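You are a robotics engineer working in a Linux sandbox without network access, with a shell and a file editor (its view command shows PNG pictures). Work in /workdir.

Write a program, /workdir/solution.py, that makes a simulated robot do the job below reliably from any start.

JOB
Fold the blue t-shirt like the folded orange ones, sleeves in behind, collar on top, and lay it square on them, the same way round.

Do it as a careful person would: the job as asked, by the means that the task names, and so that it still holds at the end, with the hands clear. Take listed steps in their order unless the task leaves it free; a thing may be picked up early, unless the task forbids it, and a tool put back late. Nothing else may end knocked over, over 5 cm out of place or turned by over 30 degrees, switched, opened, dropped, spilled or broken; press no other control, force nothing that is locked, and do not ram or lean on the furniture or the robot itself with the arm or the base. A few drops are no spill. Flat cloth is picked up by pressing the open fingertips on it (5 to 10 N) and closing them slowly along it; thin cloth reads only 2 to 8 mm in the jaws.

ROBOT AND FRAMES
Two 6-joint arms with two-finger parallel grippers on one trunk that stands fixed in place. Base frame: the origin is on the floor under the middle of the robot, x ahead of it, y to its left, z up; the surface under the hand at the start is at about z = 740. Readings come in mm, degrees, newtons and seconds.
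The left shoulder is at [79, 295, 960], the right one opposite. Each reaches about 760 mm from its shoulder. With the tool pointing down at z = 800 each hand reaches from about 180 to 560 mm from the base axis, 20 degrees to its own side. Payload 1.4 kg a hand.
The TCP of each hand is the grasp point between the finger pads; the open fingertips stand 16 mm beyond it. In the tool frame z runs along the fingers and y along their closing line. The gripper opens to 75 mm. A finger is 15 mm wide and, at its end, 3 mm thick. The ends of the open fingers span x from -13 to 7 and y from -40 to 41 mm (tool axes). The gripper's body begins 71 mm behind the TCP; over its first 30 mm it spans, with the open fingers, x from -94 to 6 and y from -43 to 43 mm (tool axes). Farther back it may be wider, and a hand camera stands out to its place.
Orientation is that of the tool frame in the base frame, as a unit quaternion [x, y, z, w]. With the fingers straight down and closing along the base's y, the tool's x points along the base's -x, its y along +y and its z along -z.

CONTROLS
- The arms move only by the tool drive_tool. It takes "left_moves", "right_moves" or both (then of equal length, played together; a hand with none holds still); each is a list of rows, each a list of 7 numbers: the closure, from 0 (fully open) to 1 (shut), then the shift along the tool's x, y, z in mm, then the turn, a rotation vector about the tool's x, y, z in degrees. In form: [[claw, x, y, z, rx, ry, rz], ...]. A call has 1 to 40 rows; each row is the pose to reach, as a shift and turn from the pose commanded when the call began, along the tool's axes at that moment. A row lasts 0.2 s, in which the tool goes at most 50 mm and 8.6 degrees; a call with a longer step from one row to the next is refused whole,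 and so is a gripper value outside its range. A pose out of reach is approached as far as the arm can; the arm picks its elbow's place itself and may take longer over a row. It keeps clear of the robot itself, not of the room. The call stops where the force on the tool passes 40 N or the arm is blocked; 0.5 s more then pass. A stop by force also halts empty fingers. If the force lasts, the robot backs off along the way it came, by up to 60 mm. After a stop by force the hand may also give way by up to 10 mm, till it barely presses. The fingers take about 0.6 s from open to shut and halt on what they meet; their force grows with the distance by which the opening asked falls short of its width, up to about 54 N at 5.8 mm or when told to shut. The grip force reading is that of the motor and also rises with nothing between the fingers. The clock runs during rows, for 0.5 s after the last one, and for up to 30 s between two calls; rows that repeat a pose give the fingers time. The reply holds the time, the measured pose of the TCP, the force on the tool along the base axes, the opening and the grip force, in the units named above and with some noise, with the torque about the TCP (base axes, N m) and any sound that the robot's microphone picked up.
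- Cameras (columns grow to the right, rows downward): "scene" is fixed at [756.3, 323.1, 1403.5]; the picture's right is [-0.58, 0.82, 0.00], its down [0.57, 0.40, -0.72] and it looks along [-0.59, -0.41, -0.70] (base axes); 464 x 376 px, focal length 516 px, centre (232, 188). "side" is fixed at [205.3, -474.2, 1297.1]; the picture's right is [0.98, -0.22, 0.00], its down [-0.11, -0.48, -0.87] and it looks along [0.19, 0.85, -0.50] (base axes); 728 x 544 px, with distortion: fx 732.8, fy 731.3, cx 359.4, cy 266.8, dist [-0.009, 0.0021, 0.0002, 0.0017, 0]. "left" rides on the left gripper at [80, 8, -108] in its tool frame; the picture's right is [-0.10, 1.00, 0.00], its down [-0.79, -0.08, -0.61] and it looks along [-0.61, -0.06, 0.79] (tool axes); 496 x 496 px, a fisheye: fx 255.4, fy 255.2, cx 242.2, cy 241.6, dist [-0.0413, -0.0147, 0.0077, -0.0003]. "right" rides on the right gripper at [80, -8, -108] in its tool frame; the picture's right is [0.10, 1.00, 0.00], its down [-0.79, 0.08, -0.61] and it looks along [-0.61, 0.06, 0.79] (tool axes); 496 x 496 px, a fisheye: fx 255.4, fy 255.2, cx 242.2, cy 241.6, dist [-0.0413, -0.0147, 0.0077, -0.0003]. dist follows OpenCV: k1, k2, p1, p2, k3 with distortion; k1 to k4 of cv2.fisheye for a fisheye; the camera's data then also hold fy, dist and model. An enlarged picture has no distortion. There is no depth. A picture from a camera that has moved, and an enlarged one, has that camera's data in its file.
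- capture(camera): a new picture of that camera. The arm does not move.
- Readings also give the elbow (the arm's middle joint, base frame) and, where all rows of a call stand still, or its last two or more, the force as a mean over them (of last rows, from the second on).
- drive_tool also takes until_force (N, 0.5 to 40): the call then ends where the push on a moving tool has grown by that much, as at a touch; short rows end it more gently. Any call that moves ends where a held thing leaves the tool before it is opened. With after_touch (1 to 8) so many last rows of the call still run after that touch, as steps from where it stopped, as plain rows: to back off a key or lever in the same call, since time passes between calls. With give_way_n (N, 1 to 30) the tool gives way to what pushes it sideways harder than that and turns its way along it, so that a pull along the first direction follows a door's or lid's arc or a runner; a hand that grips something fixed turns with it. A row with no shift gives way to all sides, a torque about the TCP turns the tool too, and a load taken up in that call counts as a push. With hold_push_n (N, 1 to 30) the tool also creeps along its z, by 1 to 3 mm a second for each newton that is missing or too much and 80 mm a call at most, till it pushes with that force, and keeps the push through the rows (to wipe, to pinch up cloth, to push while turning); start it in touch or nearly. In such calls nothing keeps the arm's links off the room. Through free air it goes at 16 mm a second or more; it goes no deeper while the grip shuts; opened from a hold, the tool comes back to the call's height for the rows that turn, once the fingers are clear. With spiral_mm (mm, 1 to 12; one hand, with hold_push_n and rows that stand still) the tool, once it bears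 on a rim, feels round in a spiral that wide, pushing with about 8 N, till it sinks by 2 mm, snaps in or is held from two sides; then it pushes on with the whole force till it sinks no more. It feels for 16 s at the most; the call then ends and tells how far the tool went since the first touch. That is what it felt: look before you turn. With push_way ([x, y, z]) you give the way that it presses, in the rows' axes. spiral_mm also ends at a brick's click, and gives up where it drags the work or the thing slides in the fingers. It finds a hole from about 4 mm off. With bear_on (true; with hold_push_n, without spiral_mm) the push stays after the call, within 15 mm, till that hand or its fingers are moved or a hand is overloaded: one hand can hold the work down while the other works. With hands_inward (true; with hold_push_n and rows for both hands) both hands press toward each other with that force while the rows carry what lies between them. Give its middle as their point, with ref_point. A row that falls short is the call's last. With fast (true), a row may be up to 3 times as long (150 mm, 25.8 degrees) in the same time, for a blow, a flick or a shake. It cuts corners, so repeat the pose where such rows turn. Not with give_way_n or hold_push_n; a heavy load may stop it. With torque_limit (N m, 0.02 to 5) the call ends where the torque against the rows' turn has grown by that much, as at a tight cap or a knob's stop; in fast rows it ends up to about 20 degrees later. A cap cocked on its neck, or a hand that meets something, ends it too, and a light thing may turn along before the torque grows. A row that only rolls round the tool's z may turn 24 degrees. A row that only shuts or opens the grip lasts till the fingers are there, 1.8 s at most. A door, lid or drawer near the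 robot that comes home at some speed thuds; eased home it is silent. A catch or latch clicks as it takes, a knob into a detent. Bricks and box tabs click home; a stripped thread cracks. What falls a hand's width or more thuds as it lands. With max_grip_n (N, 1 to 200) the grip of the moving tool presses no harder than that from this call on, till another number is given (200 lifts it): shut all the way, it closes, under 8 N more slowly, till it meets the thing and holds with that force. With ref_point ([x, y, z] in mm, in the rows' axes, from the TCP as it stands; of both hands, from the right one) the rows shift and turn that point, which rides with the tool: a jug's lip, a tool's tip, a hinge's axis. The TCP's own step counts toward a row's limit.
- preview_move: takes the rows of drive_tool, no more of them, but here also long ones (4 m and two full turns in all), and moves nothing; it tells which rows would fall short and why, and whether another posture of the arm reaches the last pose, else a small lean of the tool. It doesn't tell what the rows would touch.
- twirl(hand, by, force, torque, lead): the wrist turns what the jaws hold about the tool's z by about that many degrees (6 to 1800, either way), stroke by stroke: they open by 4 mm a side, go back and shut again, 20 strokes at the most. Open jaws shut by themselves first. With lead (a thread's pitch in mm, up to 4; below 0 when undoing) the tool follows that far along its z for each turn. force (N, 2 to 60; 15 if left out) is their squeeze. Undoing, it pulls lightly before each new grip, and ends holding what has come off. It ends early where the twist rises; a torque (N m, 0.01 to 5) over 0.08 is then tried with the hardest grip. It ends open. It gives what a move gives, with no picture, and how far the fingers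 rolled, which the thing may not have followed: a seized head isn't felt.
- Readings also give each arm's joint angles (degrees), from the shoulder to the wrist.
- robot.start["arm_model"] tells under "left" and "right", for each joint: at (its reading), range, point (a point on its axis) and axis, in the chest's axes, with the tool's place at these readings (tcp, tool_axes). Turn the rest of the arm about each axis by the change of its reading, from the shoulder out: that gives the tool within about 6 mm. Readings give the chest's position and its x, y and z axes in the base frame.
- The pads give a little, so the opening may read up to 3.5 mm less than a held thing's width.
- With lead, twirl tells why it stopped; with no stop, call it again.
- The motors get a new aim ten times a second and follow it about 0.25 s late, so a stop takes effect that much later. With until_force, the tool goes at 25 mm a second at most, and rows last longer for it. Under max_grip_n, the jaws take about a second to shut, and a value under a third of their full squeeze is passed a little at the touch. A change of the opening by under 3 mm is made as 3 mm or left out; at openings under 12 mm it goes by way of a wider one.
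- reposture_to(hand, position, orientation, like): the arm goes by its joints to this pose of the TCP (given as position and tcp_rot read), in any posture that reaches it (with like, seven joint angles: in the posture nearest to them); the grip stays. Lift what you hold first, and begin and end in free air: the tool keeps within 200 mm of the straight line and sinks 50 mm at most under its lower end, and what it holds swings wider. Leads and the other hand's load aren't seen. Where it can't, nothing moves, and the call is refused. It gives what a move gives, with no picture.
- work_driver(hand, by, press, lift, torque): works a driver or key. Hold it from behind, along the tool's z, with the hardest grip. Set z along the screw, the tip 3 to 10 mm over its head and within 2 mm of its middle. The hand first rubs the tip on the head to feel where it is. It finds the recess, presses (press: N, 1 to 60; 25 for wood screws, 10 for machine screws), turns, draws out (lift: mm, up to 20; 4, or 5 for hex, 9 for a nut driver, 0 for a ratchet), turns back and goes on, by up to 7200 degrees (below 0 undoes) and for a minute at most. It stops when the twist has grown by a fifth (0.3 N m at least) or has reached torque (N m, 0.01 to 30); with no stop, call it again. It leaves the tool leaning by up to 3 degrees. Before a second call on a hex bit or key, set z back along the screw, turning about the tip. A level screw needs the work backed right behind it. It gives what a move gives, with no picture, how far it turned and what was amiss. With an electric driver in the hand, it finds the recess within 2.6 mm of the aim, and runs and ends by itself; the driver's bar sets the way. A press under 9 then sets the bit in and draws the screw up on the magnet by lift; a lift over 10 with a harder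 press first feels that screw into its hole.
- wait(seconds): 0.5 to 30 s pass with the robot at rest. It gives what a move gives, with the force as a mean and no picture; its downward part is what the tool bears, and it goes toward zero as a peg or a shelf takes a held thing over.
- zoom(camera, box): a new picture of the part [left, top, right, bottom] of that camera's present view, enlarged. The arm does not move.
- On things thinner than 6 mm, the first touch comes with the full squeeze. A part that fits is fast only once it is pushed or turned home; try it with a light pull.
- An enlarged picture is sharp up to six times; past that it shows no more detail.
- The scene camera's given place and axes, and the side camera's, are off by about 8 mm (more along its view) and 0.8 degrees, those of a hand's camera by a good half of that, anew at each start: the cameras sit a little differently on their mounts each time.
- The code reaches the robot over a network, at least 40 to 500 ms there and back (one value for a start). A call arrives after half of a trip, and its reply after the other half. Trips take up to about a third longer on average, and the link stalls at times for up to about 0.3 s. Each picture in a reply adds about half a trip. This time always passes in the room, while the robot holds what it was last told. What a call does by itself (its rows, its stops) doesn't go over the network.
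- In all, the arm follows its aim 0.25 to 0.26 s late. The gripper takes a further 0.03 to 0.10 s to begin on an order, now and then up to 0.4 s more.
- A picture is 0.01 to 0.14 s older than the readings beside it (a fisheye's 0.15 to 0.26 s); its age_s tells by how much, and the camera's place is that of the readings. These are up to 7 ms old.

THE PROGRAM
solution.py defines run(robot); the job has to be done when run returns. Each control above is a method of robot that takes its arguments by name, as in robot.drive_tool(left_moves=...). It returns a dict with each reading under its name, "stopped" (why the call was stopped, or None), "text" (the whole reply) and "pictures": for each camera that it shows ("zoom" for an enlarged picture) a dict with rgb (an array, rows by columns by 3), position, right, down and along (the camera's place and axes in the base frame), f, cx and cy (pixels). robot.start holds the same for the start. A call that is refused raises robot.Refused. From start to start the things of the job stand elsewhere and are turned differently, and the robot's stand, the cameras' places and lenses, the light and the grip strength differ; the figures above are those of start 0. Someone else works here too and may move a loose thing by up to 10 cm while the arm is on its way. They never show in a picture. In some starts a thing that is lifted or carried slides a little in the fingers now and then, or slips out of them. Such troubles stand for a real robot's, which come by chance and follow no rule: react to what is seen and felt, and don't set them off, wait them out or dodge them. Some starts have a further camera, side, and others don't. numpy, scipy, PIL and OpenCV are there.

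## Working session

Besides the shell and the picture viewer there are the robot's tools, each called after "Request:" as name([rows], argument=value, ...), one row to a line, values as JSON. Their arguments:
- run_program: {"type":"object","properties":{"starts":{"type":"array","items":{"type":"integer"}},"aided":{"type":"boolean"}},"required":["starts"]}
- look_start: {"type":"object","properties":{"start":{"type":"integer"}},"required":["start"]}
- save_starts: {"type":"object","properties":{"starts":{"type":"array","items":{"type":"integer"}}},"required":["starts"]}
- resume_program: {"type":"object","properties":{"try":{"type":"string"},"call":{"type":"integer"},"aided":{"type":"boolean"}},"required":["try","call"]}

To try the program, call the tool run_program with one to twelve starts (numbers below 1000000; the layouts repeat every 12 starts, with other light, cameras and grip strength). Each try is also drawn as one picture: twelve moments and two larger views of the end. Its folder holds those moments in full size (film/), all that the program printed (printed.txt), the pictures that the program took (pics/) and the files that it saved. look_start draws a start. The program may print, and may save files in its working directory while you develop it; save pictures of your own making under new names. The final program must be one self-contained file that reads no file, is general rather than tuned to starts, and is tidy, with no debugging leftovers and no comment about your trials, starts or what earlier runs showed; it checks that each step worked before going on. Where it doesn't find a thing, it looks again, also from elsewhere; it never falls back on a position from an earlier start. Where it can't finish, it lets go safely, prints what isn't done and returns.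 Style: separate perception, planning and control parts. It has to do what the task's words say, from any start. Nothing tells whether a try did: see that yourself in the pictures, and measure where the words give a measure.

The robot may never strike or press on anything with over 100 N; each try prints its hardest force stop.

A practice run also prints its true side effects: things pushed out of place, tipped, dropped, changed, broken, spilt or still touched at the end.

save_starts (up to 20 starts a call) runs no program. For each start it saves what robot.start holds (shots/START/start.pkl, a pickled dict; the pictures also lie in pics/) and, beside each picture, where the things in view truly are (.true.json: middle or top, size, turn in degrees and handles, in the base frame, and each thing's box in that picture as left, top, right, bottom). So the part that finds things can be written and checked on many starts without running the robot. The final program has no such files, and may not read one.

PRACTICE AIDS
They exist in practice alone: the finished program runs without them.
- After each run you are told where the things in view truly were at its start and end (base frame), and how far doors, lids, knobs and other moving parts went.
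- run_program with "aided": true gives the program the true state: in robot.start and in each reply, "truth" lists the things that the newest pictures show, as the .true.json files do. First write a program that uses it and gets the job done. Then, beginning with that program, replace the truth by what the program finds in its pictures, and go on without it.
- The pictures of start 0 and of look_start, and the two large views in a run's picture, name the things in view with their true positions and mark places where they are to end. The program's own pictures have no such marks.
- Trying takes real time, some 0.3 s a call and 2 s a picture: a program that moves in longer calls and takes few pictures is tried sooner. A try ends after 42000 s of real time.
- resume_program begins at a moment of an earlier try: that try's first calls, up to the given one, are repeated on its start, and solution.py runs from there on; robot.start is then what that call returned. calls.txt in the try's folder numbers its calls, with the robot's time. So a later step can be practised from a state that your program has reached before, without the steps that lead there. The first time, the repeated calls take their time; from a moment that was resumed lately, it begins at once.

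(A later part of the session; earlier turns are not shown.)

```bash
cd /workdir && cat src/f_steps.py
```

```text
# ======================================================================================
# Planning: where to take hold of the shirt, and where to lay it
# ======================================================================================

# Distances of the two long folds from the shirt's middle. They close in toward the top, which widens a little
# while it hangs.
HEM_FOLD, TOP_FOLD, SEAM = 113.0, 101.0, 153.0
INSET, SIDE_INSET, LEAST_GAP = 20.0, 46.0, 112.0  # of pinches from an end and from a long fold, and between the two
STACKING_COST = 1.5  # at most, for the pile to count as within reach of both hands


@dataclass
class Hold:
    """Two spots by which to hang the shirt. In a lengthwise hold the first is on the hem."""
    kind: str
    cost: float
    spots: np.ndarray
    closings: tuple
    hang: float = 440.0
    body: np.ndarray = None  # in a lengthwise hold, the way from the held line to the shirt's middle
    slack: bool = True  # whether there may be cloth to pull out between the spots

    @property
    def lengthwise(self):
        return self.body is not None

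    @property
    def width(self):
        return NARROW if self.lengthwise else WIDE


def lengthwise_holds(lie):
    """Along a fold line or a side seam: hung from these, the rest of the shirt falls straight. A shirt that has to
    be turned over is held near its seam, since what is outside the hands falls over its front."""
    lines = list(itertools.product((HEM_FOLD, SEAM), (TOP_FOLD, SEAM)))
    for side, (hem, top) in itertools.product((1, -1), lines):
        ends, misses = lie.line(side * hem, side * top)
        way, on_fold = unit(ends[1] - ends[0]), SEAM not in (hem, top)
        if norm(ends[1] - ends[0]) > 280:
            cost = 1.5 * (not on_fold if lie.survey.face_up else top != SEAM)
            cost += np.maximum(misses - 8, 0).sum() / 18 + 4.5 * (1 - lie.wing(side)) + max(600 - lie.spread.score, 0) / 150
            yield Hold("fold" if on_fold else "seam", cost, ends + np.outer([INSET, -INSET], way), (bearing(way) + 90,) * 2,
                       SLEEVE_TIP[0] + (hem + 3 * top) / 4 - 22, -side * lie.spread.across, misses.max() > 15 or not on_fold)


def corner_worths(corners, laid):
    """How likely each corner of the outline is one of the shirt's own: it is sharp and thin, or it hung lowest."""
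    worths = np.clip((np.array([corner.sharpness for corner in corners]) - 50) / 90, 0, 1)
    if laid:
        tips = np.array([corner.tip for corner in corners])
        for end, thickness in zip(laid.ends, laid.thicknesses):
            worths += (norm(tips - end) < 80) * np.interp(thickness, [4.0, 6.0], [0.2, -0.3])
        worths = np.maximum(worths, 1.3 * (laid.depth(tips) / max(laid.depth(tips).max(), 120)) ** 4)
    return worths


def outline_holds(lie, laid):
    """By two corners of the outline; best are a corner of the hem and the tip of the sleeve above it."""
    corners = lie.survey.corners()
    tips, worths = np.array([corner.tip for corner in corners]), corner_worths(corners, laid)
    own = lie.spread.own(tips)
    hems, sleeves = (lie.known * np.clip(1.4 - norm(np.c_[abs(own[:, 0]), own[:, 1]] - point) / reach, 0, 1)
                     for point, reach in ((HEM_CORNER, 80), (SLEEVE_TIP, 130)))
    for i, j in itertools.combinations(range(len(corners)), 2):
        apart, same_line = norm(tips[i] - tips[j]), laid is not None and laid.depth(tips[[i, j]]).max() < 90
        flank = (own[i, 0] * own[j, 0] > 0) * max(hems[i] * sleeves[j], hems[j] * sleeves[i])
        cost = (np.interp(apart, [130, 330, 400, 600], [8.3, 7.0, 7.0, 7.4]) - worths[i] - worths[j] + 2.0 * same_line
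                - 2.2 * flank - 0.6 * sleeves[i] * sleeves[j] + hems[i] * hems[j])
        if apart > 130:
            yield Hold("outline", cost, np.array([corners[k].tip + 26 * corners[k].inward for k in (i, j)]),
                       tuple(bearing(corners[k].inward) + 90 for k in (i, j)))


def possible_holds(lie, laid):
    return [*outline_holds(lie, laid), *(lengthwise_holds(lie) if lie.known else ())]


def second_fold(lie, tolerance):
    """The spots and the way to the body for the second long fold, if the first is made and the rest lies well."""
    if not (lie.known and lie.survey.face_up):
        return None
    side, heights = max((1, -1), key=lie.wing), np.linspace(40, 400, 10)
    edge = np.array([lie.survey.shape.stretch(lie.spread.on_table((0, v)), -side * lie.spread.across)[1] for v in heights])
    line = np.polyfit(heights, edge, 1)
    hem, top = np.polyval(line, [0, top_edge(TOP_FOLD)])
    ends, misses = lie.line(side * (2 * HEM_FOLD - hem), side * (2 * TOP_FOLD - top))
    flaws = [abs(edge - np.polyval(line, heights)).max() / 14, abs(hem - HEM_FOLD) / 22, abs(top - TOP_FOLD) / 14,
             lie.panel_flaw(-side * 75, side * 115) / 18, misses.max() / 22, (1 - lie.wing(side)) / 0.35,
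             (PRINT_AREA - lie.survey.print_area) / 1800]
    print('flaws', np.round(flaws, 2), round(hem), round(top))  # DEV
    if max(flaws) > tolerance:
        return None
    return ends + np.outer([INSET, -INSET], unit(ends[1] - ends[0])), -side * lie.spread.across


def across_spots(survey, box, along):
    """Where the left and the right hand pinch across the garment, `along` from its box's middle: through the sides
    that are folded in, and so far inside that these hang straight."""
    middle, across = box.point(along, 0), left_of(box.along)
    edges = np.median([survey.shape.stretch(box.point(along + step, 0), across) for step in (0, 15, 30)], 0)
    shift = edges.mean() - np.clip(box.local(survey.print_centre)[1], -12, 12) / 2
    return middle + (shift + np.c_[[0.5, -0.5]] * max(np.ptp(edges) - 2 * SIDE_INSET, LEAST_GAP)) * across


def across_pinch(space, spots, up, scoop=False):
    """The cost and the poses of pinching there, the hands facing each other. To scoop up a fold, they slide onto it."""
    wishes = [up - 90 * SIDE[hand] for hand in HANDS]
    if scoop:
        return space.together(spots, [up] * 2, 20, wishes, GRIP * heading(up), (35, 10))
    return space.together(spots, [up] * 2, 30, wishes)


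def trailed(way, pull, distance, box):
    """Which way a garment's edge leads once it has been drawn so far in the direction `pull`."""
    arm = box.length / 2 - GRIP / 2
    pivot = arm + (box.length ** 2 + box.width ** 2) / (13 * arm)
    return pull + 2 * np.degrees(np.arctan(np.tan(np.radians(wrap(way - pull)) / 2) * np.exp(-distance / pivot)))


@dataclass
class Lay:
    """Where the hands end when they lay the cloth, and how far ahead of that they begin."""
    span: Span
    travel: float
    cost: float


@dataclass
class Tow:
    """One hand's pinch on an edge, and the stops through which it draws it."""
    hand: str
    pose: np.ndarray
    stops: list


class Planner:
    """Chooses poses and places so that each step is in reach and leaves the next one in reach."""

    def __init__(self, space):
        self.space, self.table = space, space.calibration.table
        self.reach = functools.partial(holding_reach, space.calibration)
        self._halving_cost = functools.lru_cache(None)(self._halving_cost)

    def home(self):
        """A good place to lay the shirt, however it is held."""
        return self.lay(Hold("any", 0.0, None, None), 400.0, 1)

    @staticmethod
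    def _spans(gap, turns, step):
        angle, x, y = (a.ravel() for a in np.meshgrid(turns, np.arange(80.0, 720, step), np.arange(-640.0, 641, step)))
        return Span(np.c_[x, y], angle, gap)

    def _lay_costs(self, spans, trail, hang, yaws):
        """For each span, the cost and the travel of laying there; `yaws` gives a hand's choice of yaws at a place."""
        def cost(height, ahead):
            return sum(self.reach(hand, height).cost(place, *yaws(hand, place))
                       for hand in HANDS for place in [spans.place(hand, trail * ahead)])

        travels = hang + np.array([25.0, 0, -25, -55, -90, -130])
        starts = np.array([cost(50 * round(hang / 50 + 0.4), travel) + (max(hang + 25 - travel, 0) / 55) ** 2 for travel in travels])
        cloth = Rectangle(spans.moved(trail * 0.37 * hang).middle, spans.angle, 0.84 * hang, spans.gap + 30)
        swept = Rectangle(spans.moved(trail * (hang / 2 - 35)).middle, spans.angle, hang + 70, spans.gap + 50)
        costs = cost(12, 0) + cost(12, -55) + starts.min(0) + overhang(self.table, cloth.corners()).sum(0) + crowding(swept, self.space.pile)
        return costs, trail * travels[starts.argmin(0)]

    def _pinch_costs(self, spans, *closings):
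        return sum(self.reach(hand, 0).cost(place, *(closing + turn for closing in closings for turn in (90, -90)))
                   + 4 * overhang(self.table, place, 25) for hand in HANDS for place in [spans.place(hand)])

    def lay(self, hold, gap, trail, collar=None):
        """Where to lay the held shirt; with `collar`, the hand at that end, this makes the first long fold."""
        spans = self._spans(gap, np.arange(-60.0, 61, 5), 20)
        if hold.lengthwise:
            costs, travels = self._lay_costs(spans, trail, hold.hang, lambda *_: (spans.angle + 90, spans.angle - 90))
            beyond = hold.hang - SLEEVE_TIP[0] + TOP_FOLD - (15 if collar else 0)
            costs += self._pinch_costs(spans.moved(trail * beyond, 425 - gap), spans.angle)
        else:
            costs, travels = self._lay_costs(spans, trail, hold.hang, lambda hand, place: [outward(hand, place)])
            costs += 0.3 * self._pinch_costs(spans.moved(trail * 300, 400 - gap), *(spans.angle + np.c_[[0, 45, 90, 135]]))
        if collar:
            middles, ups = spans.moved(trail * (TOP_FOLD - GRIP)).middle, spans.angle + 90 * SIDE[collar]
            index, cost = cheapest(costs, lambda i: min(self.halving_cost(middles[i], ups[i]), 7.0), 1500)
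        else:
            index, cost = costs.argmin(), costs.min()
        return Lay(spans.pick(index), travels[index], cost)

    def spreading(self, lie, holds, start):
        """The first of these holds that is in reach: it, the poses that pinch it, its lay, and the hand at the collar
        if this makes the first long fold."""
        for hold in holds:
            for cost, poses, lay, collar in sorted(self._ways_to_hold(hold, lie.survey.face_up), key=lambda way: way[0]):
                route = Route(self.space, start)
                add_pinch(route, poses, hold.width)
                add_lift(route, 80)
                add_carry(route, lay.span.moved(0.45 * lay.travel), hold.hang + 70, QUICK)
                add_lay(route, lay.span, lay.travel, hold.hang, 12)
                if route.possible():
                    return hold, poses, lay, collar
        return None

    def widened(self, lay, hold, gap, collar, start):
        """The lay anew for a shirt that has been pulled out to `gap`; a slacker one if the arms have no room for that."""
        for gap in np.linspace(gap, lay.span.gap, 4):
            found = self.lay(hold, gap, np.sign(lay.travel), collar)
            found.span = replace(found.span, yaws=lay.span.yaws, limit=lay.span.limit)
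            route = Route(self.space, start)
            add_lay(route, found.span, found.travel, hold.hang, 8)
            if route.possible():
                return found
        return lay

    def fetching(self, survey):
        """The hand that best reaches a corner of the outline, and its pose there."""
        options = [(cost - corner.sharpness / 60, hand, pose) for corner in survey.corners() for hand in HANDS
                   for stance in [self.space.stance(hand, corner.tip + 32 * corner.inward, bearing(corner.inward) + 90, 60)]
                   for cost, pose in zip(stance.costs[:1], stance.poses)]
        if not options:
            raise Unreachable("the shirt is out of reach")
        return min(options, key=lambda option: option[0])[1:]

    def _ways_to_hold(self, hold, face_up):
        play = 20 if hold.lengthwise else 60
        for order in ([0, 1], [1, 0]):
            spots, closings = hold.spots[order], np.array(hold.closings)[order]
            span = Span.between(*spots)
            if abs(wrap(span.angle)) > 125 or not self.space.together(spots, closings, play)[1]:
                continue
            trail, collar = 1, None
            if hold.lengthwise:
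                trail = np.sign(hold.body @ heading(span.angle)) * (1 if face_up else -1)
                collar = HANDS[order.index(1)] if hold.kind == "fold" and face_up else None
            lay = self.lay(hold, max(span.gap + 8, 400), trail, collar)
            turn = wrap(lay.span.angle - span.angle)
            wishes = [outward(hand, lay.span.place(hand, min(lay.travel / 2, 0))) for hand in HANDS]
            if hold.lengthwise:
                wishes = [wish + wrap(lay.span.angle + 90 - wish, 180) for wish in wishes]
            cost, poses = self.space.together(spots, closings, play, np.array(wishes) - turn)
            if poses:
                lay.span = replace(lay.span, gap=span.gap + 8, yaws=Span.held_by(poses).yaws, limit=105 if hold.lengthwise else 50)
                yield cost + lay.cost + abs(turn) / 90, poses, lay, collar

    def tucking(self, spots, body):
        """The poses that pinch the second long fold, and which way of their span the body lies."""
        ways = [self.space.together(spots[order] + GRIP * body, [bearing(body)] * 2, 20, slide=GRIP * body)
                for order in ([0, 1], [1, 0]) if abs(wrap(Span.between(*spots[order]).angle)) < 110]
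        _, poses = min(ways, key=lambda way: way[0])
        if not poses:
            raise Unreachable("the second long fold is out of reach")
        return poses, np.sign(body @ heading(Span.held_by(poses).angle))

    def halving_poses(self, span):
        places = [span.place(hand) for hand in HANDS]
        if self.table.outside(places).max() > -20:
            return np.inf, None
        return across_pinch(self.space, places, span.angle)

    def halving_cost(self, middle, up):
        """The cost of pinching across a strip at `middle`, with some room for it lying a little elsewhere."""
        return self._halving_cost(*np.round(middle / 20).astype(int).tolist(), int(round(wrap(up) / 5)))

    def _halving_cost(self, x, y, up):
        return self.halving_poses(Span(20.0 * np.array([x, y]), 5.0 * up, LEAST_GAP))[0]

    def halving(self, span, width, start):
        """The poses that pinch across the strip at this span, and its lay; nothing if that is out of reach."""
        _, poses = self.halving_poses(span)
        if not poses:
            return None
        lay = self.packet_lay(Span.held_by(poses), width)
        route = Route(self.space, start)
        add_pinch(route, poses, NARROW)
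        add_halving(route, lay)
        return (poses, lay) if route.possible() else None

    def packet_lay(self, held, width):
        """Where to lay the shirt that hangs by its middle, so that both hands can take it to the pile from there."""
        spans = replace(self._spans(held.gap + TAUT, np.arange(-100.0, 101, 5), 20), yaws=held.yaws)
        yaws = dict(zip(HANDS, held.yaws))
        costs, travels = self._lay_costs(spans, 1, HALF_HANG, lambda hand, place: [
            natural_yaw(hand, place, spans.angle + yaws[hand], spans.limit)])
        for hand in HANDS:
            off = wrap(spans.angle + yaws[hand] - outward(hand, spans.place(hand)))
            costs += (np.maximum(abs(off) - spans.limit, 0) / 25) ** 2
        packets = Rectangle(spans.moved(FOLDED_LENGTH / 2 - GRIP).middle, spans.angle, FOLDED_LENGTH, width)
        near = np.nonzero(costs < costs.min() + 8)[0]
        folds = spans.pick(near)
        crowded = Space(self.space.calibration, replace(self.berth, length=self.berth.length + 40, width=self.berth.width + 40))
        costs = (costs[near] + np.minimum(self._inward_cost(folds, 0, 10, -GRIP - 15), 8)
                 + (wrap(folds.angle - self.berth.angle) / 60) ** 2 + crowding(packets.pick(near), self.berth, 50))

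        def tightness(index):
            poses = folds.pick(index).poses(self.space, 15)
            pickup, _ = across_pinch(crowded, [replace(folds.pick(index), gap=LEAST_GAP).place(hand, -5) for hand in HANDS],
                                     folds.angle[index], scoop=True)
            return max(8 - self.space.margins(np.array([poses[hand] for hand in HANDS])).min(), 0) ** 2 / 16 + min(pickup, 8)

        index, cost = cheapest(costs, tightness, 400)
        return Lay(folds.pick(index), travels[near[index]], cost)

    def _hitch_cost(self, hand, hitch, way):
        return np.maximum(*(self.reach(hand, 0).cost(hitch + out * heading(way), way + 90, way - 90) for out in (0, GRIP)))

    def _inward_cost(self, spans, height, *aheads):
        """The cost of both hands standing at the spans, and ahead of them, with their fingers sloping toward each other."""
        return sum(np.max([self.reach(hand, height).cost(spans.place(hand, ahead), spans.angle - 90 * SIDE[hand],
                                                   spans.angle - 70 * SIDE[hand]) for ahead in aheads], 0) for hand in HANDS)

    def stacking_cost(self, piles):
        """The cost of laying the folded shirt on a pile that stands there."""
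        spans = Span(piles.point(GRIP - FOLDED_LENGTH / 2, 0), piles.angle, LEAST_GAP + TAUT)
        beyond = sum(np.maximum(norm(spans.place(hand, HALF_HANG) - shoulder(hand)[:2]) - 730, 0) for hand in HANDS)
        return beyond / 25 + np.minimum(self._inward_cost(spans, PILE_HEIGHT + 15, 0, -NARROW)
                                        + self._inward_cost(spans, PILE_HEIGHT + HALF_HANG + 25, HALF_HANG + 5), 5)

    def berthing(self, pile, home, garment=None):
        """The pushes to where both hands reach over the pile, even if it ends a little off, and it can be pushed home."""
        def cost(piles):
            return sum(self.stacking_cost(replace(piles, centre=piles.point(8, 8 * side), angle=piles.angle + 5 * side))
                       for side in (1, -1))

        mover = PileMover(self.space.calibration)
        return mover.plan(pile, lambda piles: 2 * cost(piles), garment, extra=lambda end: mover.homing(end, home, depth=1)[0])[1]

    def berth(self):
        """Where the pile will stand once both hands reach over it."""
        pile = self.space.pile
        shoves = self.berthing(pile, pile) if self.stacking_cost(pile) > STACKING_COST else []
        return shoves[-1].goal if shoves else pile

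    def stacking(self, packet, spots):
        """The poses that pinch the folded shirt at its fold."""
        _, poses = across_pinch(self.space, spots, packet.angle, scoop=True)
        if not poses:
            raise Unreachable("the folded shirt is out of reach")
        return poses

    def pile_lay(self, packet, held):
        """The lay that brings the shirt, pinched at this span, square onto the pile; and how far it hangs."""
        pile = self.space.pile
        along, across = packet.local(held.middle)
        span = replace(held, middle=pile.point(along + 5, across), angle=held.angle + wrap(pile.angle - packet.angle), floor=PILE_HEIGHT)
        hang = packet.length / 2 - along
        return Lay(span.moved(wider=TAUT), hang + 5, 0.0), hang

    def haul(self, garment, edges, next_cost):
        """The straight tow along the table, by one of these edges, that leaves the garment best for the next step."""
        options = []
        for turn in edges:
            box = leading_with(garment, turn)
            arm = box.length / 2 - GRIP
            hitch = box.point(arm, 0)
            off, distance = (a.ravel() for a in np.meshgrid(np.arange(-90.0, 91, 7.5), np.arange(30.0, 451, 30)))
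            costs = distance / 300 + (off / 60) ** 2
            for share in (0.5, 1.0):
                end = hitch + share * distance[:, None] * heading(box.angle + off)
                way = trailed(box.angle, box.angle + off, share * distance, box)
                moved = Rectangle(end - arm * heading(way), way, box.length, box.width)
                costs += crowding(moved, self.space.pile) / 2 + overhang(self.table, moved.corners(), -40).sum(0) / 4
            for hand in HANDS:
                reach = (self._hitch_cost(hand, hitch[None], box.angle)
                         + self.reach(hand, 12).cost(end + 55 * heading(way), *(way + np.array([[60], [90], [120], [-60], [-90], [-120]]))))
                index, cost = cheapest(costs + reach, lambda i: next_cost(leading_with(moved.pick(i), -turn)))
                options.append((cost, hand, hitch, box.angle, off[index], distance[index], box))
        cost, hand, hitch, way, off, distance, box = min(options, key=lambda option: option[0])
        if cost == np.inf:
            raise Unreachable("the shirt cannot be drawn to where both hands reach it")
        return self._tow(hand, [(hitch + run * heading(way + off), 16.0, trailed(way, way + off, run, box))
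                                for run in distance * np.array([0, 0.1, 0.4, 0.7, 1])])

    def _tow(self, hand, stops):
        (hitch, _, way), (end, _, last_way) = stops[0], stops[-1]
        wish = outward(hand, (hitch + end) / 2) - wrap(last_way - way) / 2
        stance = self.space.stance(hand, hitch, way, 20, wish + wrap(way + 90 - wish, 180), -GRIP * heading(way))
        if not len(stance.costs):
            raise Unreachable("the edge of the shirt is out of reach")
        return Tow(hand, stance.poses[0], stops)
```

```bash
cd /workdir && cat src/g_control.py src/h_job.py
```

```text
# ======================================================================================
# Control: the arms and their cameras
# ======================================================================================

MAX_ROWS, MAX_CALL_TURN, PLAIN_SHIFT, PLAIN_TURN = 40, 160.0, 49.5, 8.5


class Stopped(Failure):
    """A move did not run to its end."""


class Arms:
    """Plays rows of true poses on the robot, and takes pictures with the hands' cameras."""

    def __init__(self, robot, calibration):
        self.robot, self.calibration = robot, calibration
        self.space = Space(calibration)
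        self.reply = robot.start
        self.aims = [self._read_frame(hand) for hand in HANDS]
        self.take_bearings()

    def _read_frame(self, hand):
        return (np.array(self.reply[hand + "_position"], float),
                Rotation.from_quat(self.reply[hand + "_tcp_rot"]).as_matrix())

    def _read_joints(self, hand):
        return np.delete(np.array(self.reply[hand + "_joint angles"], float), 2)

    def pose(self, hand):
        return self.calibration.true_pose(hand, self._read_joints(hand))

    def opening(self, hand):
        return self.reply[hand + "_grip_width"]

    def holds_cloth(self, hand):
        return 1.2 < self.opening(hand) < 16

    def take_bearings(self):
        """Go on from where the hands truly are."""
        widths = np.array([min(self.opening(hand), OPENING) for hand in HANDS])
        self.row = Row(np.array([self.pose(hand) for hand in HANDS]), widths * (widths > 16), np.zeros(2))

    def picture(self, hand, box=None):
        if box is None:
            data = self.robot.capture(camera=hand)["pictures"][hand]
        else:
            data = self.robot.zoom(camera=hand, box=box)["pictures"]["zoom"]
        return self.calibration.locate(Picture(hand, data, self._read_joints(hand)))

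    @contextlib.contextmanager
    def route(self, rise=0.0):
        """A route from where the hands are, to be filled with legs; it is played, higher by `rise`, as the block ends."""
        route = Route(self.space, self.row)
        yield route
        self.play([replace(row, poses=lifted(row.poses, rise)) for row in route.rows()])

    def open_jaws(self):
        self.reply = self.robot.drive_tool(left_moves=[[0.0] * 7] * 3, right_moves=[[0.0] * 7] * 3)
        self.take_bearings()

    def _aims(self, row):
        """The TCP frames to command so that the soft arms truly stand and push as the row says."""
        aims = []
        for hand, pose, push in zip(HANDS, row.poses, row.pushes):
            joints = joints_for(hand, pose)
            tip, axes = tool_frame(hand, self.calibration.readings_for(hand, joints) + yielding(hand, joints, push))
            aims.append((tip - FINGERTIP * axes[:, 2], axes))
        return aims

    def play(self, rows):
        while rows:
            moves, aims, fast = ([], []), self.aims, False
            for row in rows[:MAX_ROWS]:
                ahead = self._aims(row)
                turns = [turn_between(old[1], new[1]) for old, new in zip(self.aims, ahead)]
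                if norm(np.array(turns)).max() > MAX_CALL_TURN:
                    break
                for i, (place, axes) in enumerate(ahead):
                    origin, frame = self.aims[i]
                    fast |= norm(place - aims[i][0]) > PLAIN_SHIFT or norm(turn_between(aims[i][1], axes)) > PLAIN_TURN
                    moves[i].append(np.r_[1 - row.widths[i] / OPENING, frame.T @ (place - origin), turns[i]].tolist())
                aims = ahead
            self._drive(moves, bool(fast), aims, rows[len(moves[0]) - 1])
            rows = rows[len(moves[0]):]

    def _drive(self, moves, fast, aims, last):
        preview = self.robot.preview_move(left_moves=moves[0], right_moves=moves[1])["text"]
        if "fall short" in preview:
            raise Unreachable(preview)
        self.reply = self.robot.drive_tool(left_moves=moves[0], right_moves=moves[1], fast=fast)
        self.aims, self.row = aims, last
        if self.reply["stopped"] or "out of reach" in self.reply["text"]:
            self.aims = [self._read_frame(hand) for hand in HANDS]
            self.take_bearings()
            raise Stopped(self.reply["stopped"] or "a hand fell short")


# ======================================================================================
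# The job. Each step looks whether the one before it worked, acts, and names the step that follows.
# ======================================================================================

MAX_STEPS = 80
STEPS_TO_REFOLD = 20
PILE_RIM = np.array([6.0, 8.0])  # by so much the rounded pile is longer and wider than it looks


class Job:
    def __init__(self, robot):
        self.calibration = Calibration(robot.start)
        self.arms = Arms(robot, self.calibration)
        self.space = self.arms.space
        self.planner = self.laid = self.pile_home = self.stacked = None
        self.whereabouts = np.array([450.0, 0.0])
        self.random = np.random.default_rng(0)
        self.steps = self.rounds = self.lays = 0
        self.undone = "the blue shirt is not folded"

    def do(self):
        self.get_bearings()
        self.go_on(self.spread)

    def go_on(self, step):
        failures = 0
        while step and self.steps < MAX_STEPS + 12 * (step != self.spread):
            self.steps += 1
            try:
                step, failures = step(), 0
            except (Failure, self.arms.robot.Refused) as trouble:
                print(f"{step.__name__}: {trouble}")
                self.set_down()
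                failures += 1
                if failures > 1 and step != self.restore:
                    step = self.fetch if failures % 4 == 0 else self.spread

    @property
    def tolerance(self):
        """How large a flaw is let pass: more as the chances to do better run out."""
        return np.interp(self.steps, [MAX_STEPS / 4, MAX_STEPS], [1.0, 1.5])

    # ---- Looking ----

    def take_pictures(self, poses):
        with self.arms.route() as route:
            route.move({hand: poses.get(hand, survey_pose(hand, self.whereabouts)) for hand in HANDS}, QUICK)
            route.pause(2)
        return [self.arms.picture(hand) for hand in poses]

    def sweep(self):
        return [picture for joints in SWEEP
                for picture in self.take_pictures({hand: pose_at(hand, np.array(joints, float)) for hand in HANDS})]

    def search(self, colour, heights, pictures=None):
        """Roughly where the garment of this colour is, from the picture of a sweep that shows the most of it."""
        surveys = [Survey([picture], self.calibration.table, colour, heights) for picture in pictures or self.sweep()]
        found = [survey for survey in surveys if survey.found]
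        if not found:
            raise Failure(f"nothing {colour.__name__} is on the table")
        return np.median([survey.centre for survey in found], axis=0)

    def get_bearings(self):
        pictures = self.sweep()
        if self.calibration.fit(pictures) < 0.6 and self.calibration.fit(self.sweep()) < 0.4:
            raise Failure("the table's edges are not clear")
        self.arms.take_bearings()
        pictures = [self.calibration.locate(picture) for picture in pictures]
        self.whereabouts = self.search(Picture.blue, FLAT, pictures)
        self.look_at_pile(self.search(Picture.orange, PILED, pictures))

    def survey(self, poses, colour, heights):
        pictures = self.take_pictures(poses)
        survey = Survey(pictures, self.calibration.table, colour, heights)
        if survey.found:
            outline = at_height(survey.outline, heights[-1])
            pictures = [self.arms.picture(picture.hand, picture.box_around(outline)) for picture in pictures]
            survey = Survey(pictures, self.calibration.table, colour, heights)
        return survey

    def overlook(self, place):
        near = min(HANDS, key=lambda hand: norm(place - shoulder(hand)[:2]))
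        return {near: overlook_pose(self.space, near, place)}

    def look_at_pile(self, place):
        for _ in range(3):
            survey = self.survey(self.overlook(place), Picture.orange, PILED)
            if survey.found and survey.face_up and not survey.cut_off:
                known, seen = self.space.pile, Rectangle.around(survey.outline).facing(survey.centre - survey.print_centre)
                self.space.pile = Rectangle(seen.centre, seen.angle, *PILE_RIM + [seen.length, seen.width])
                if not known or norm(known.centre - self.space.pile.centre) > 20:
                    self.planner = Planner(self.space)
                return
            place = survey.centre if survey.found else self.search(Picture.orange, PILED)
        raise Failure("the pile of orange shirts was not found")

    def look_at_shirt(self, heights=FLAT):
        for attempt in range(3):
            poses = {} if heights == STACKED else {hand: survey_pose(hand, self.whereabouts) for hand in HANDS}
            if attempt == 1 or not poses:
                poses.update(self.overlook(self.whereabouts))
            survey = self.survey(poses, Picture.blue, heights)
            self.whereabouts = survey.centre if survey.found else self.search(Picture.blue, FLAT)
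            if survey.found and (attempt == 2 or not survey.cut_off):
                return survey
        raise Failure("the blue shirt was not found")

    # ---- Handling ----

    def pinch(self, poses, width, slide=(0.0, 0.0)):
        with self.arms.route() as route:
            add_pinch(route, poses, width, slide)
        if not all(self.arms.holds_cloth(hand) for hand in poses):
            raise Failure("a pinch came up empty")

    def pull_taut(self, span, height):
        """Spread the hands till they lag behind their aim; returns the length of the cloth between them."""
        gap = span.gap
        while span.gap - gap < 24 and span.gap < 600:
            span = span.moved(wider=55)
            try:
                with self.arms.route() as route:
                    route.move(span.poses(self.space, height), BRISK)
                    route.pause(1)
            except Unreachable:
                break
            gap = norm(self.arms.pose("left")[:3] - self.arms.pose("right")[:3])
        return gap - 8

    def tow(self, tow):
        self.pinch({tow.hand: tow.pose}, NARROW, -(GRIP - 3) * heading(tow.stops[0][2]))
        with self.arms.route() as route:
            add_tow(route, tow.hand, tow.stops)
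        self.whereabouts = tow.stops[-1][0] - 100 * heading(tow.stops[-1][2])

    def shove(self, shove):
        """Feel for the table beside the pile, then push along it."""
        hand = shove.pusher.hand
        with self.arms.route() as route:
            add_probe(route, hand, backed(shove.poses[0]), shove.pusher.width)
        self.space.pile = None
        try:
            with self.arms.route(np.clip(self.arms.pose(hand)[2] - TABLE_Z, -14, 3) - 1) as route:
                add_shove(route, hand, shove.poses)
        finally:
            self.space.pile = shove.end

    def set_down(self):
        """After a mishap: lay on the table whatever still hangs from a hand, open the jaws and lift them."""
        for _ in range(3):
            self.arms.take_bearings()
            holding = [hand for hand in HANDS if self.arms.holds_cloth(hand) and self.arms.pose(hand)[2] > TABLE_Z + 100]
            try:
                with self.arms.route() as route:
                    route.jaws([hand for hand in HANDS if hand not in holding], OPENING)
                    route.pause(2)
                    if holding:
                        add_lowering(route, holding[-1], self.planner.home.span)
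                        self.whereabouts = self.planner.home.span.moved(150).middle
                    route.move({hand: lifted(route.end(hand), max(TABLE_Z + 130 - route.end(hand)[2], 0)) for hand in HANDS}, BRISK)
                return
            except Failure as trouble:
                print(f"letting go: {trouble}")
        self.arms.open_jaws()

    def push_pile_home(self, garment=None):
        """Give the pile one push toward where it stood, if it needs one."""
        shoves = self.pile_home and PileMover(self.calibration).homing(self.space.pile, self.pile_home, garment)[1]
        if shoves:
            self.shove(shoves[0])
        return bool(shoves)

    @property
    def pile_astray(self):
        return self.pile_home is not None and misplacement(self.space.pile, self.pile_home) > 1.5

    # ---- Steps ----

    def fetch(self, survey=None):
        """One hand takes the shirt by a corner and lays it where both hands reach it."""
        hand, pose = self.planner.fetching(survey or self.look_at_shirt(STACKED if self.stacked else FLAT))
        self.laid = self.stacked = None
        self.undone, self.whereabouts = "the blue shirt is not folded", self.planner.home.span.moved(70).middle
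        with self.arms.route() as route:
            route.move({OTHER[hand]: parked(OTHER[hand])}, QUICK)
        self.pinch({hand: pose}, WIDE)
        with self.arms.route() as route:
            route.shift([hand], [0, 0, 60], BRISK)
            add_lowering(route, hand, self.planner.home.span)
        return self.spread

    def spread(self, survey=None):
        """Hang the shirt from both hands, shake it and lay it out; from a fold line, this makes the first long fold."""
        survey = survey or self.look_at_shirt()
        if self.space.pile.outside(survey.outline).min() < -25:
            return self.fetch(survey)
        if self.pile_astray:
            self.look_at_pile(self.space.pile.centre)
            if self.push_pile_home(Rectangle.around(survey.outline)):
                return self.spread
        lie, whim = Lie(survey, self.laid), np.clip(0.2 * (self.rounds - 3), 0, 2.5)
        holds = sorted(possible_holds(lie, self.laid), key=lambda hold: hold.cost + whim * self.random.random())
        self.rounds += 1
        plan = self.planner.spreading(lie, holds, self.arms.row)
        if not plan:
            return self.fetch(survey)
        hold, poses, lay, collar = plan
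        self.pinch(poses, hold.width)
        self.laid, thicknesses = None, [self.arms.opening(hand) for hand in HANDS]
        hanging, height = lay.span.moved(0.45 * lay.travel, -12), hold.hang + 70
        with self.arms.route() as route:
            add_lift(route, 80)
            add_carry(route, hanging, height, QUICK)
        if hold.slack:
            hanging = replace(hanging, gap=self.pull_taut(hanging, height) - 10)
            lay = self.planner.widened(lay, hold, hanging.gap + 10, collar, self.arms.row)
        with self.arms.route() as route:
            route.move(hanging.poses(self.space, height), BRISK)
            add_shakes(route, hanging, height)
            add_lay(route, lay.span, lay.travel, hold.hang, 8 if hold.lengthwise else 13)
        self.laid = Laid([lay.span.place(hand) for hand in HANDS], thicknesses, np.sign(lay.travel) * heading(lay.span.angle))
        self.whereabouts = lay.span.moved(0.45 * lay.travel).middle
        return self.tuck if collar else self.spread

    def tuck(self):
        """Fold the second side in behind, which leaves a strip."""
        survey = self.look_at_shirt()
        fold = second_fold(Lie(survey, self.laid), self.tolerance)
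        if fold is None:
            return self.spread(survey)
        poses, way = self.planner.tucking(*fold)
        self.pinch(poses, NARROW, GRIP * fold[1])
        self.laid = None
        with self.arms.route() as route:
            add_tuck(route, Span.held_by(poses), way)
        self.rounds = 0
        return self.halve

    def halve(self):
        """Lift the strip by its middle and lay it with the lower half underneath."""
        survey = self.look_at_shirt(FOLDED)
        strip = survey.face_up and survey.frame(survey.print_centre - survey.centre)
        if not strip or strip_flaw(survey, strip) > self.tolerance:
            return self.spread(survey)
        spots = across_spots(survey, strip, strip.length / 2 - FOLDED_LENGTH * min(strip.length / 462, 1))
        plan = self.planner.halving(Span.between(*spots), strip.width + 15, self.arms.row)
        if not plan:
            self.tow(self.planner.haul(strip, (0, 180), lambda moved: self.planner.halving_cost(moved.centre, moved.angle)))
            return self.halve
        poses, lay = plan
        self.pinch(poses, NARROW)
        with self.arms.route() as route:
            add_halving(route, lay)
        self.whereabouts, self.lays = lay.span.moved(HALF_HANG / 2).middle, 0
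        return self.stack

    def stack(self):
        """Push the pile to where both hands reach over it, and lay the folded shirt on it."""
        survey = self.look_at_shirt(FOLDED)
        packet = survey.face_up and survey.frame(survey.centre - survey.print_centre)
        if not packet or packet_flaw(survey, packet, self.space.pile) > 1.3 * self.tolerance:
            return self.spread(survey)
        self.undone = "the folded blue shirt is not on the pile"
        self.look_at_pile(self.space.pile.centre)
        self.pile_home = self.pile_home or self.space.pile
        shoves = self.planner.stacking_cost(self.space.pile) > STACKING_COST and self.planner.berthing(
            self.space.pile, self.pile_home, packet)
        if shoves:
            self.shove(shoves[0])
            return self.stack
        return self.lay_on_pile(survey, packet)

    def lay_on_pile(self, survey, packet):
        poses = self.planner.stacking(packet, across_spots(survey, packet, GRIP + 8 - packet.length / 2))
        self.pinch(poses, NARROW, (GRIP - 3) * packet.along)
        held = replace(Span.held_by({hand: self.arms.pose(hand) for hand in HANDS}), floor=self.space.ground(packet.centre))
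        self.stacked = None
        with self.arms.route() as route:
            add_stacking(route, held, *self.planner.pile_lay(packet, held))
        self.lays += 1
        return self.inspect

    def look_at_stack(self):
        """See the shirt on the pile; the pile under it has moved as the shirt has."""
        self.whereabouts = self.space.pile.centre
        survey = self.look_at_shirt(STACKED)
        packet = survey.frame(self.space.pile.along)
        self.stacked = self.stacked or (self.space.pile, packet)
        self.space.pile = self.stacked[0].carried(self.stacked[1], packet)
        return survey, packet

    def inspect(self):
        """See whether the shirt is neat and lies square on the pile; if it is only askew, lay it again."""
        survey, packet = self.look_at_stack()
        if not survey.face_up or packet_flaw(survey, packet, self.space.pile) > self.tolerance:
            self.undone = "the blue shirt is not neatly folded"
        elif stack_flaw(survey, self.space.pile) > self.tolerance:
            self.undone = "the blue shirt does not lie square on the pile"
            if self.lays < 3:
                return self.lay_on_pile(survey, packet)
        else:
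            self.undone = None
        return self.restore

    def restore(self):
        """Push the pile back to where it stood. If the shirt on it will not do, begin again."""
        if self.push_pile_home():
            self.look_at_stack()
            return self.restore
        return self.fetch if self.undone and self.steps < MAX_STEPS - STEPS_TO_REFOLD else None


def run(robot):
    job = Job(robot)
    try:
        job.do()
    except (Failure, robot.Refused) as trouble:
        print(f"Gave up: {trouble}")
    job.set_down()
    print(f"Not done: {job.undone}." if job.undone else "The blue shirt lies folded on the pile.")
    if job.pile_astray:
        print("Not done: the pile is not back where it stood.")
```

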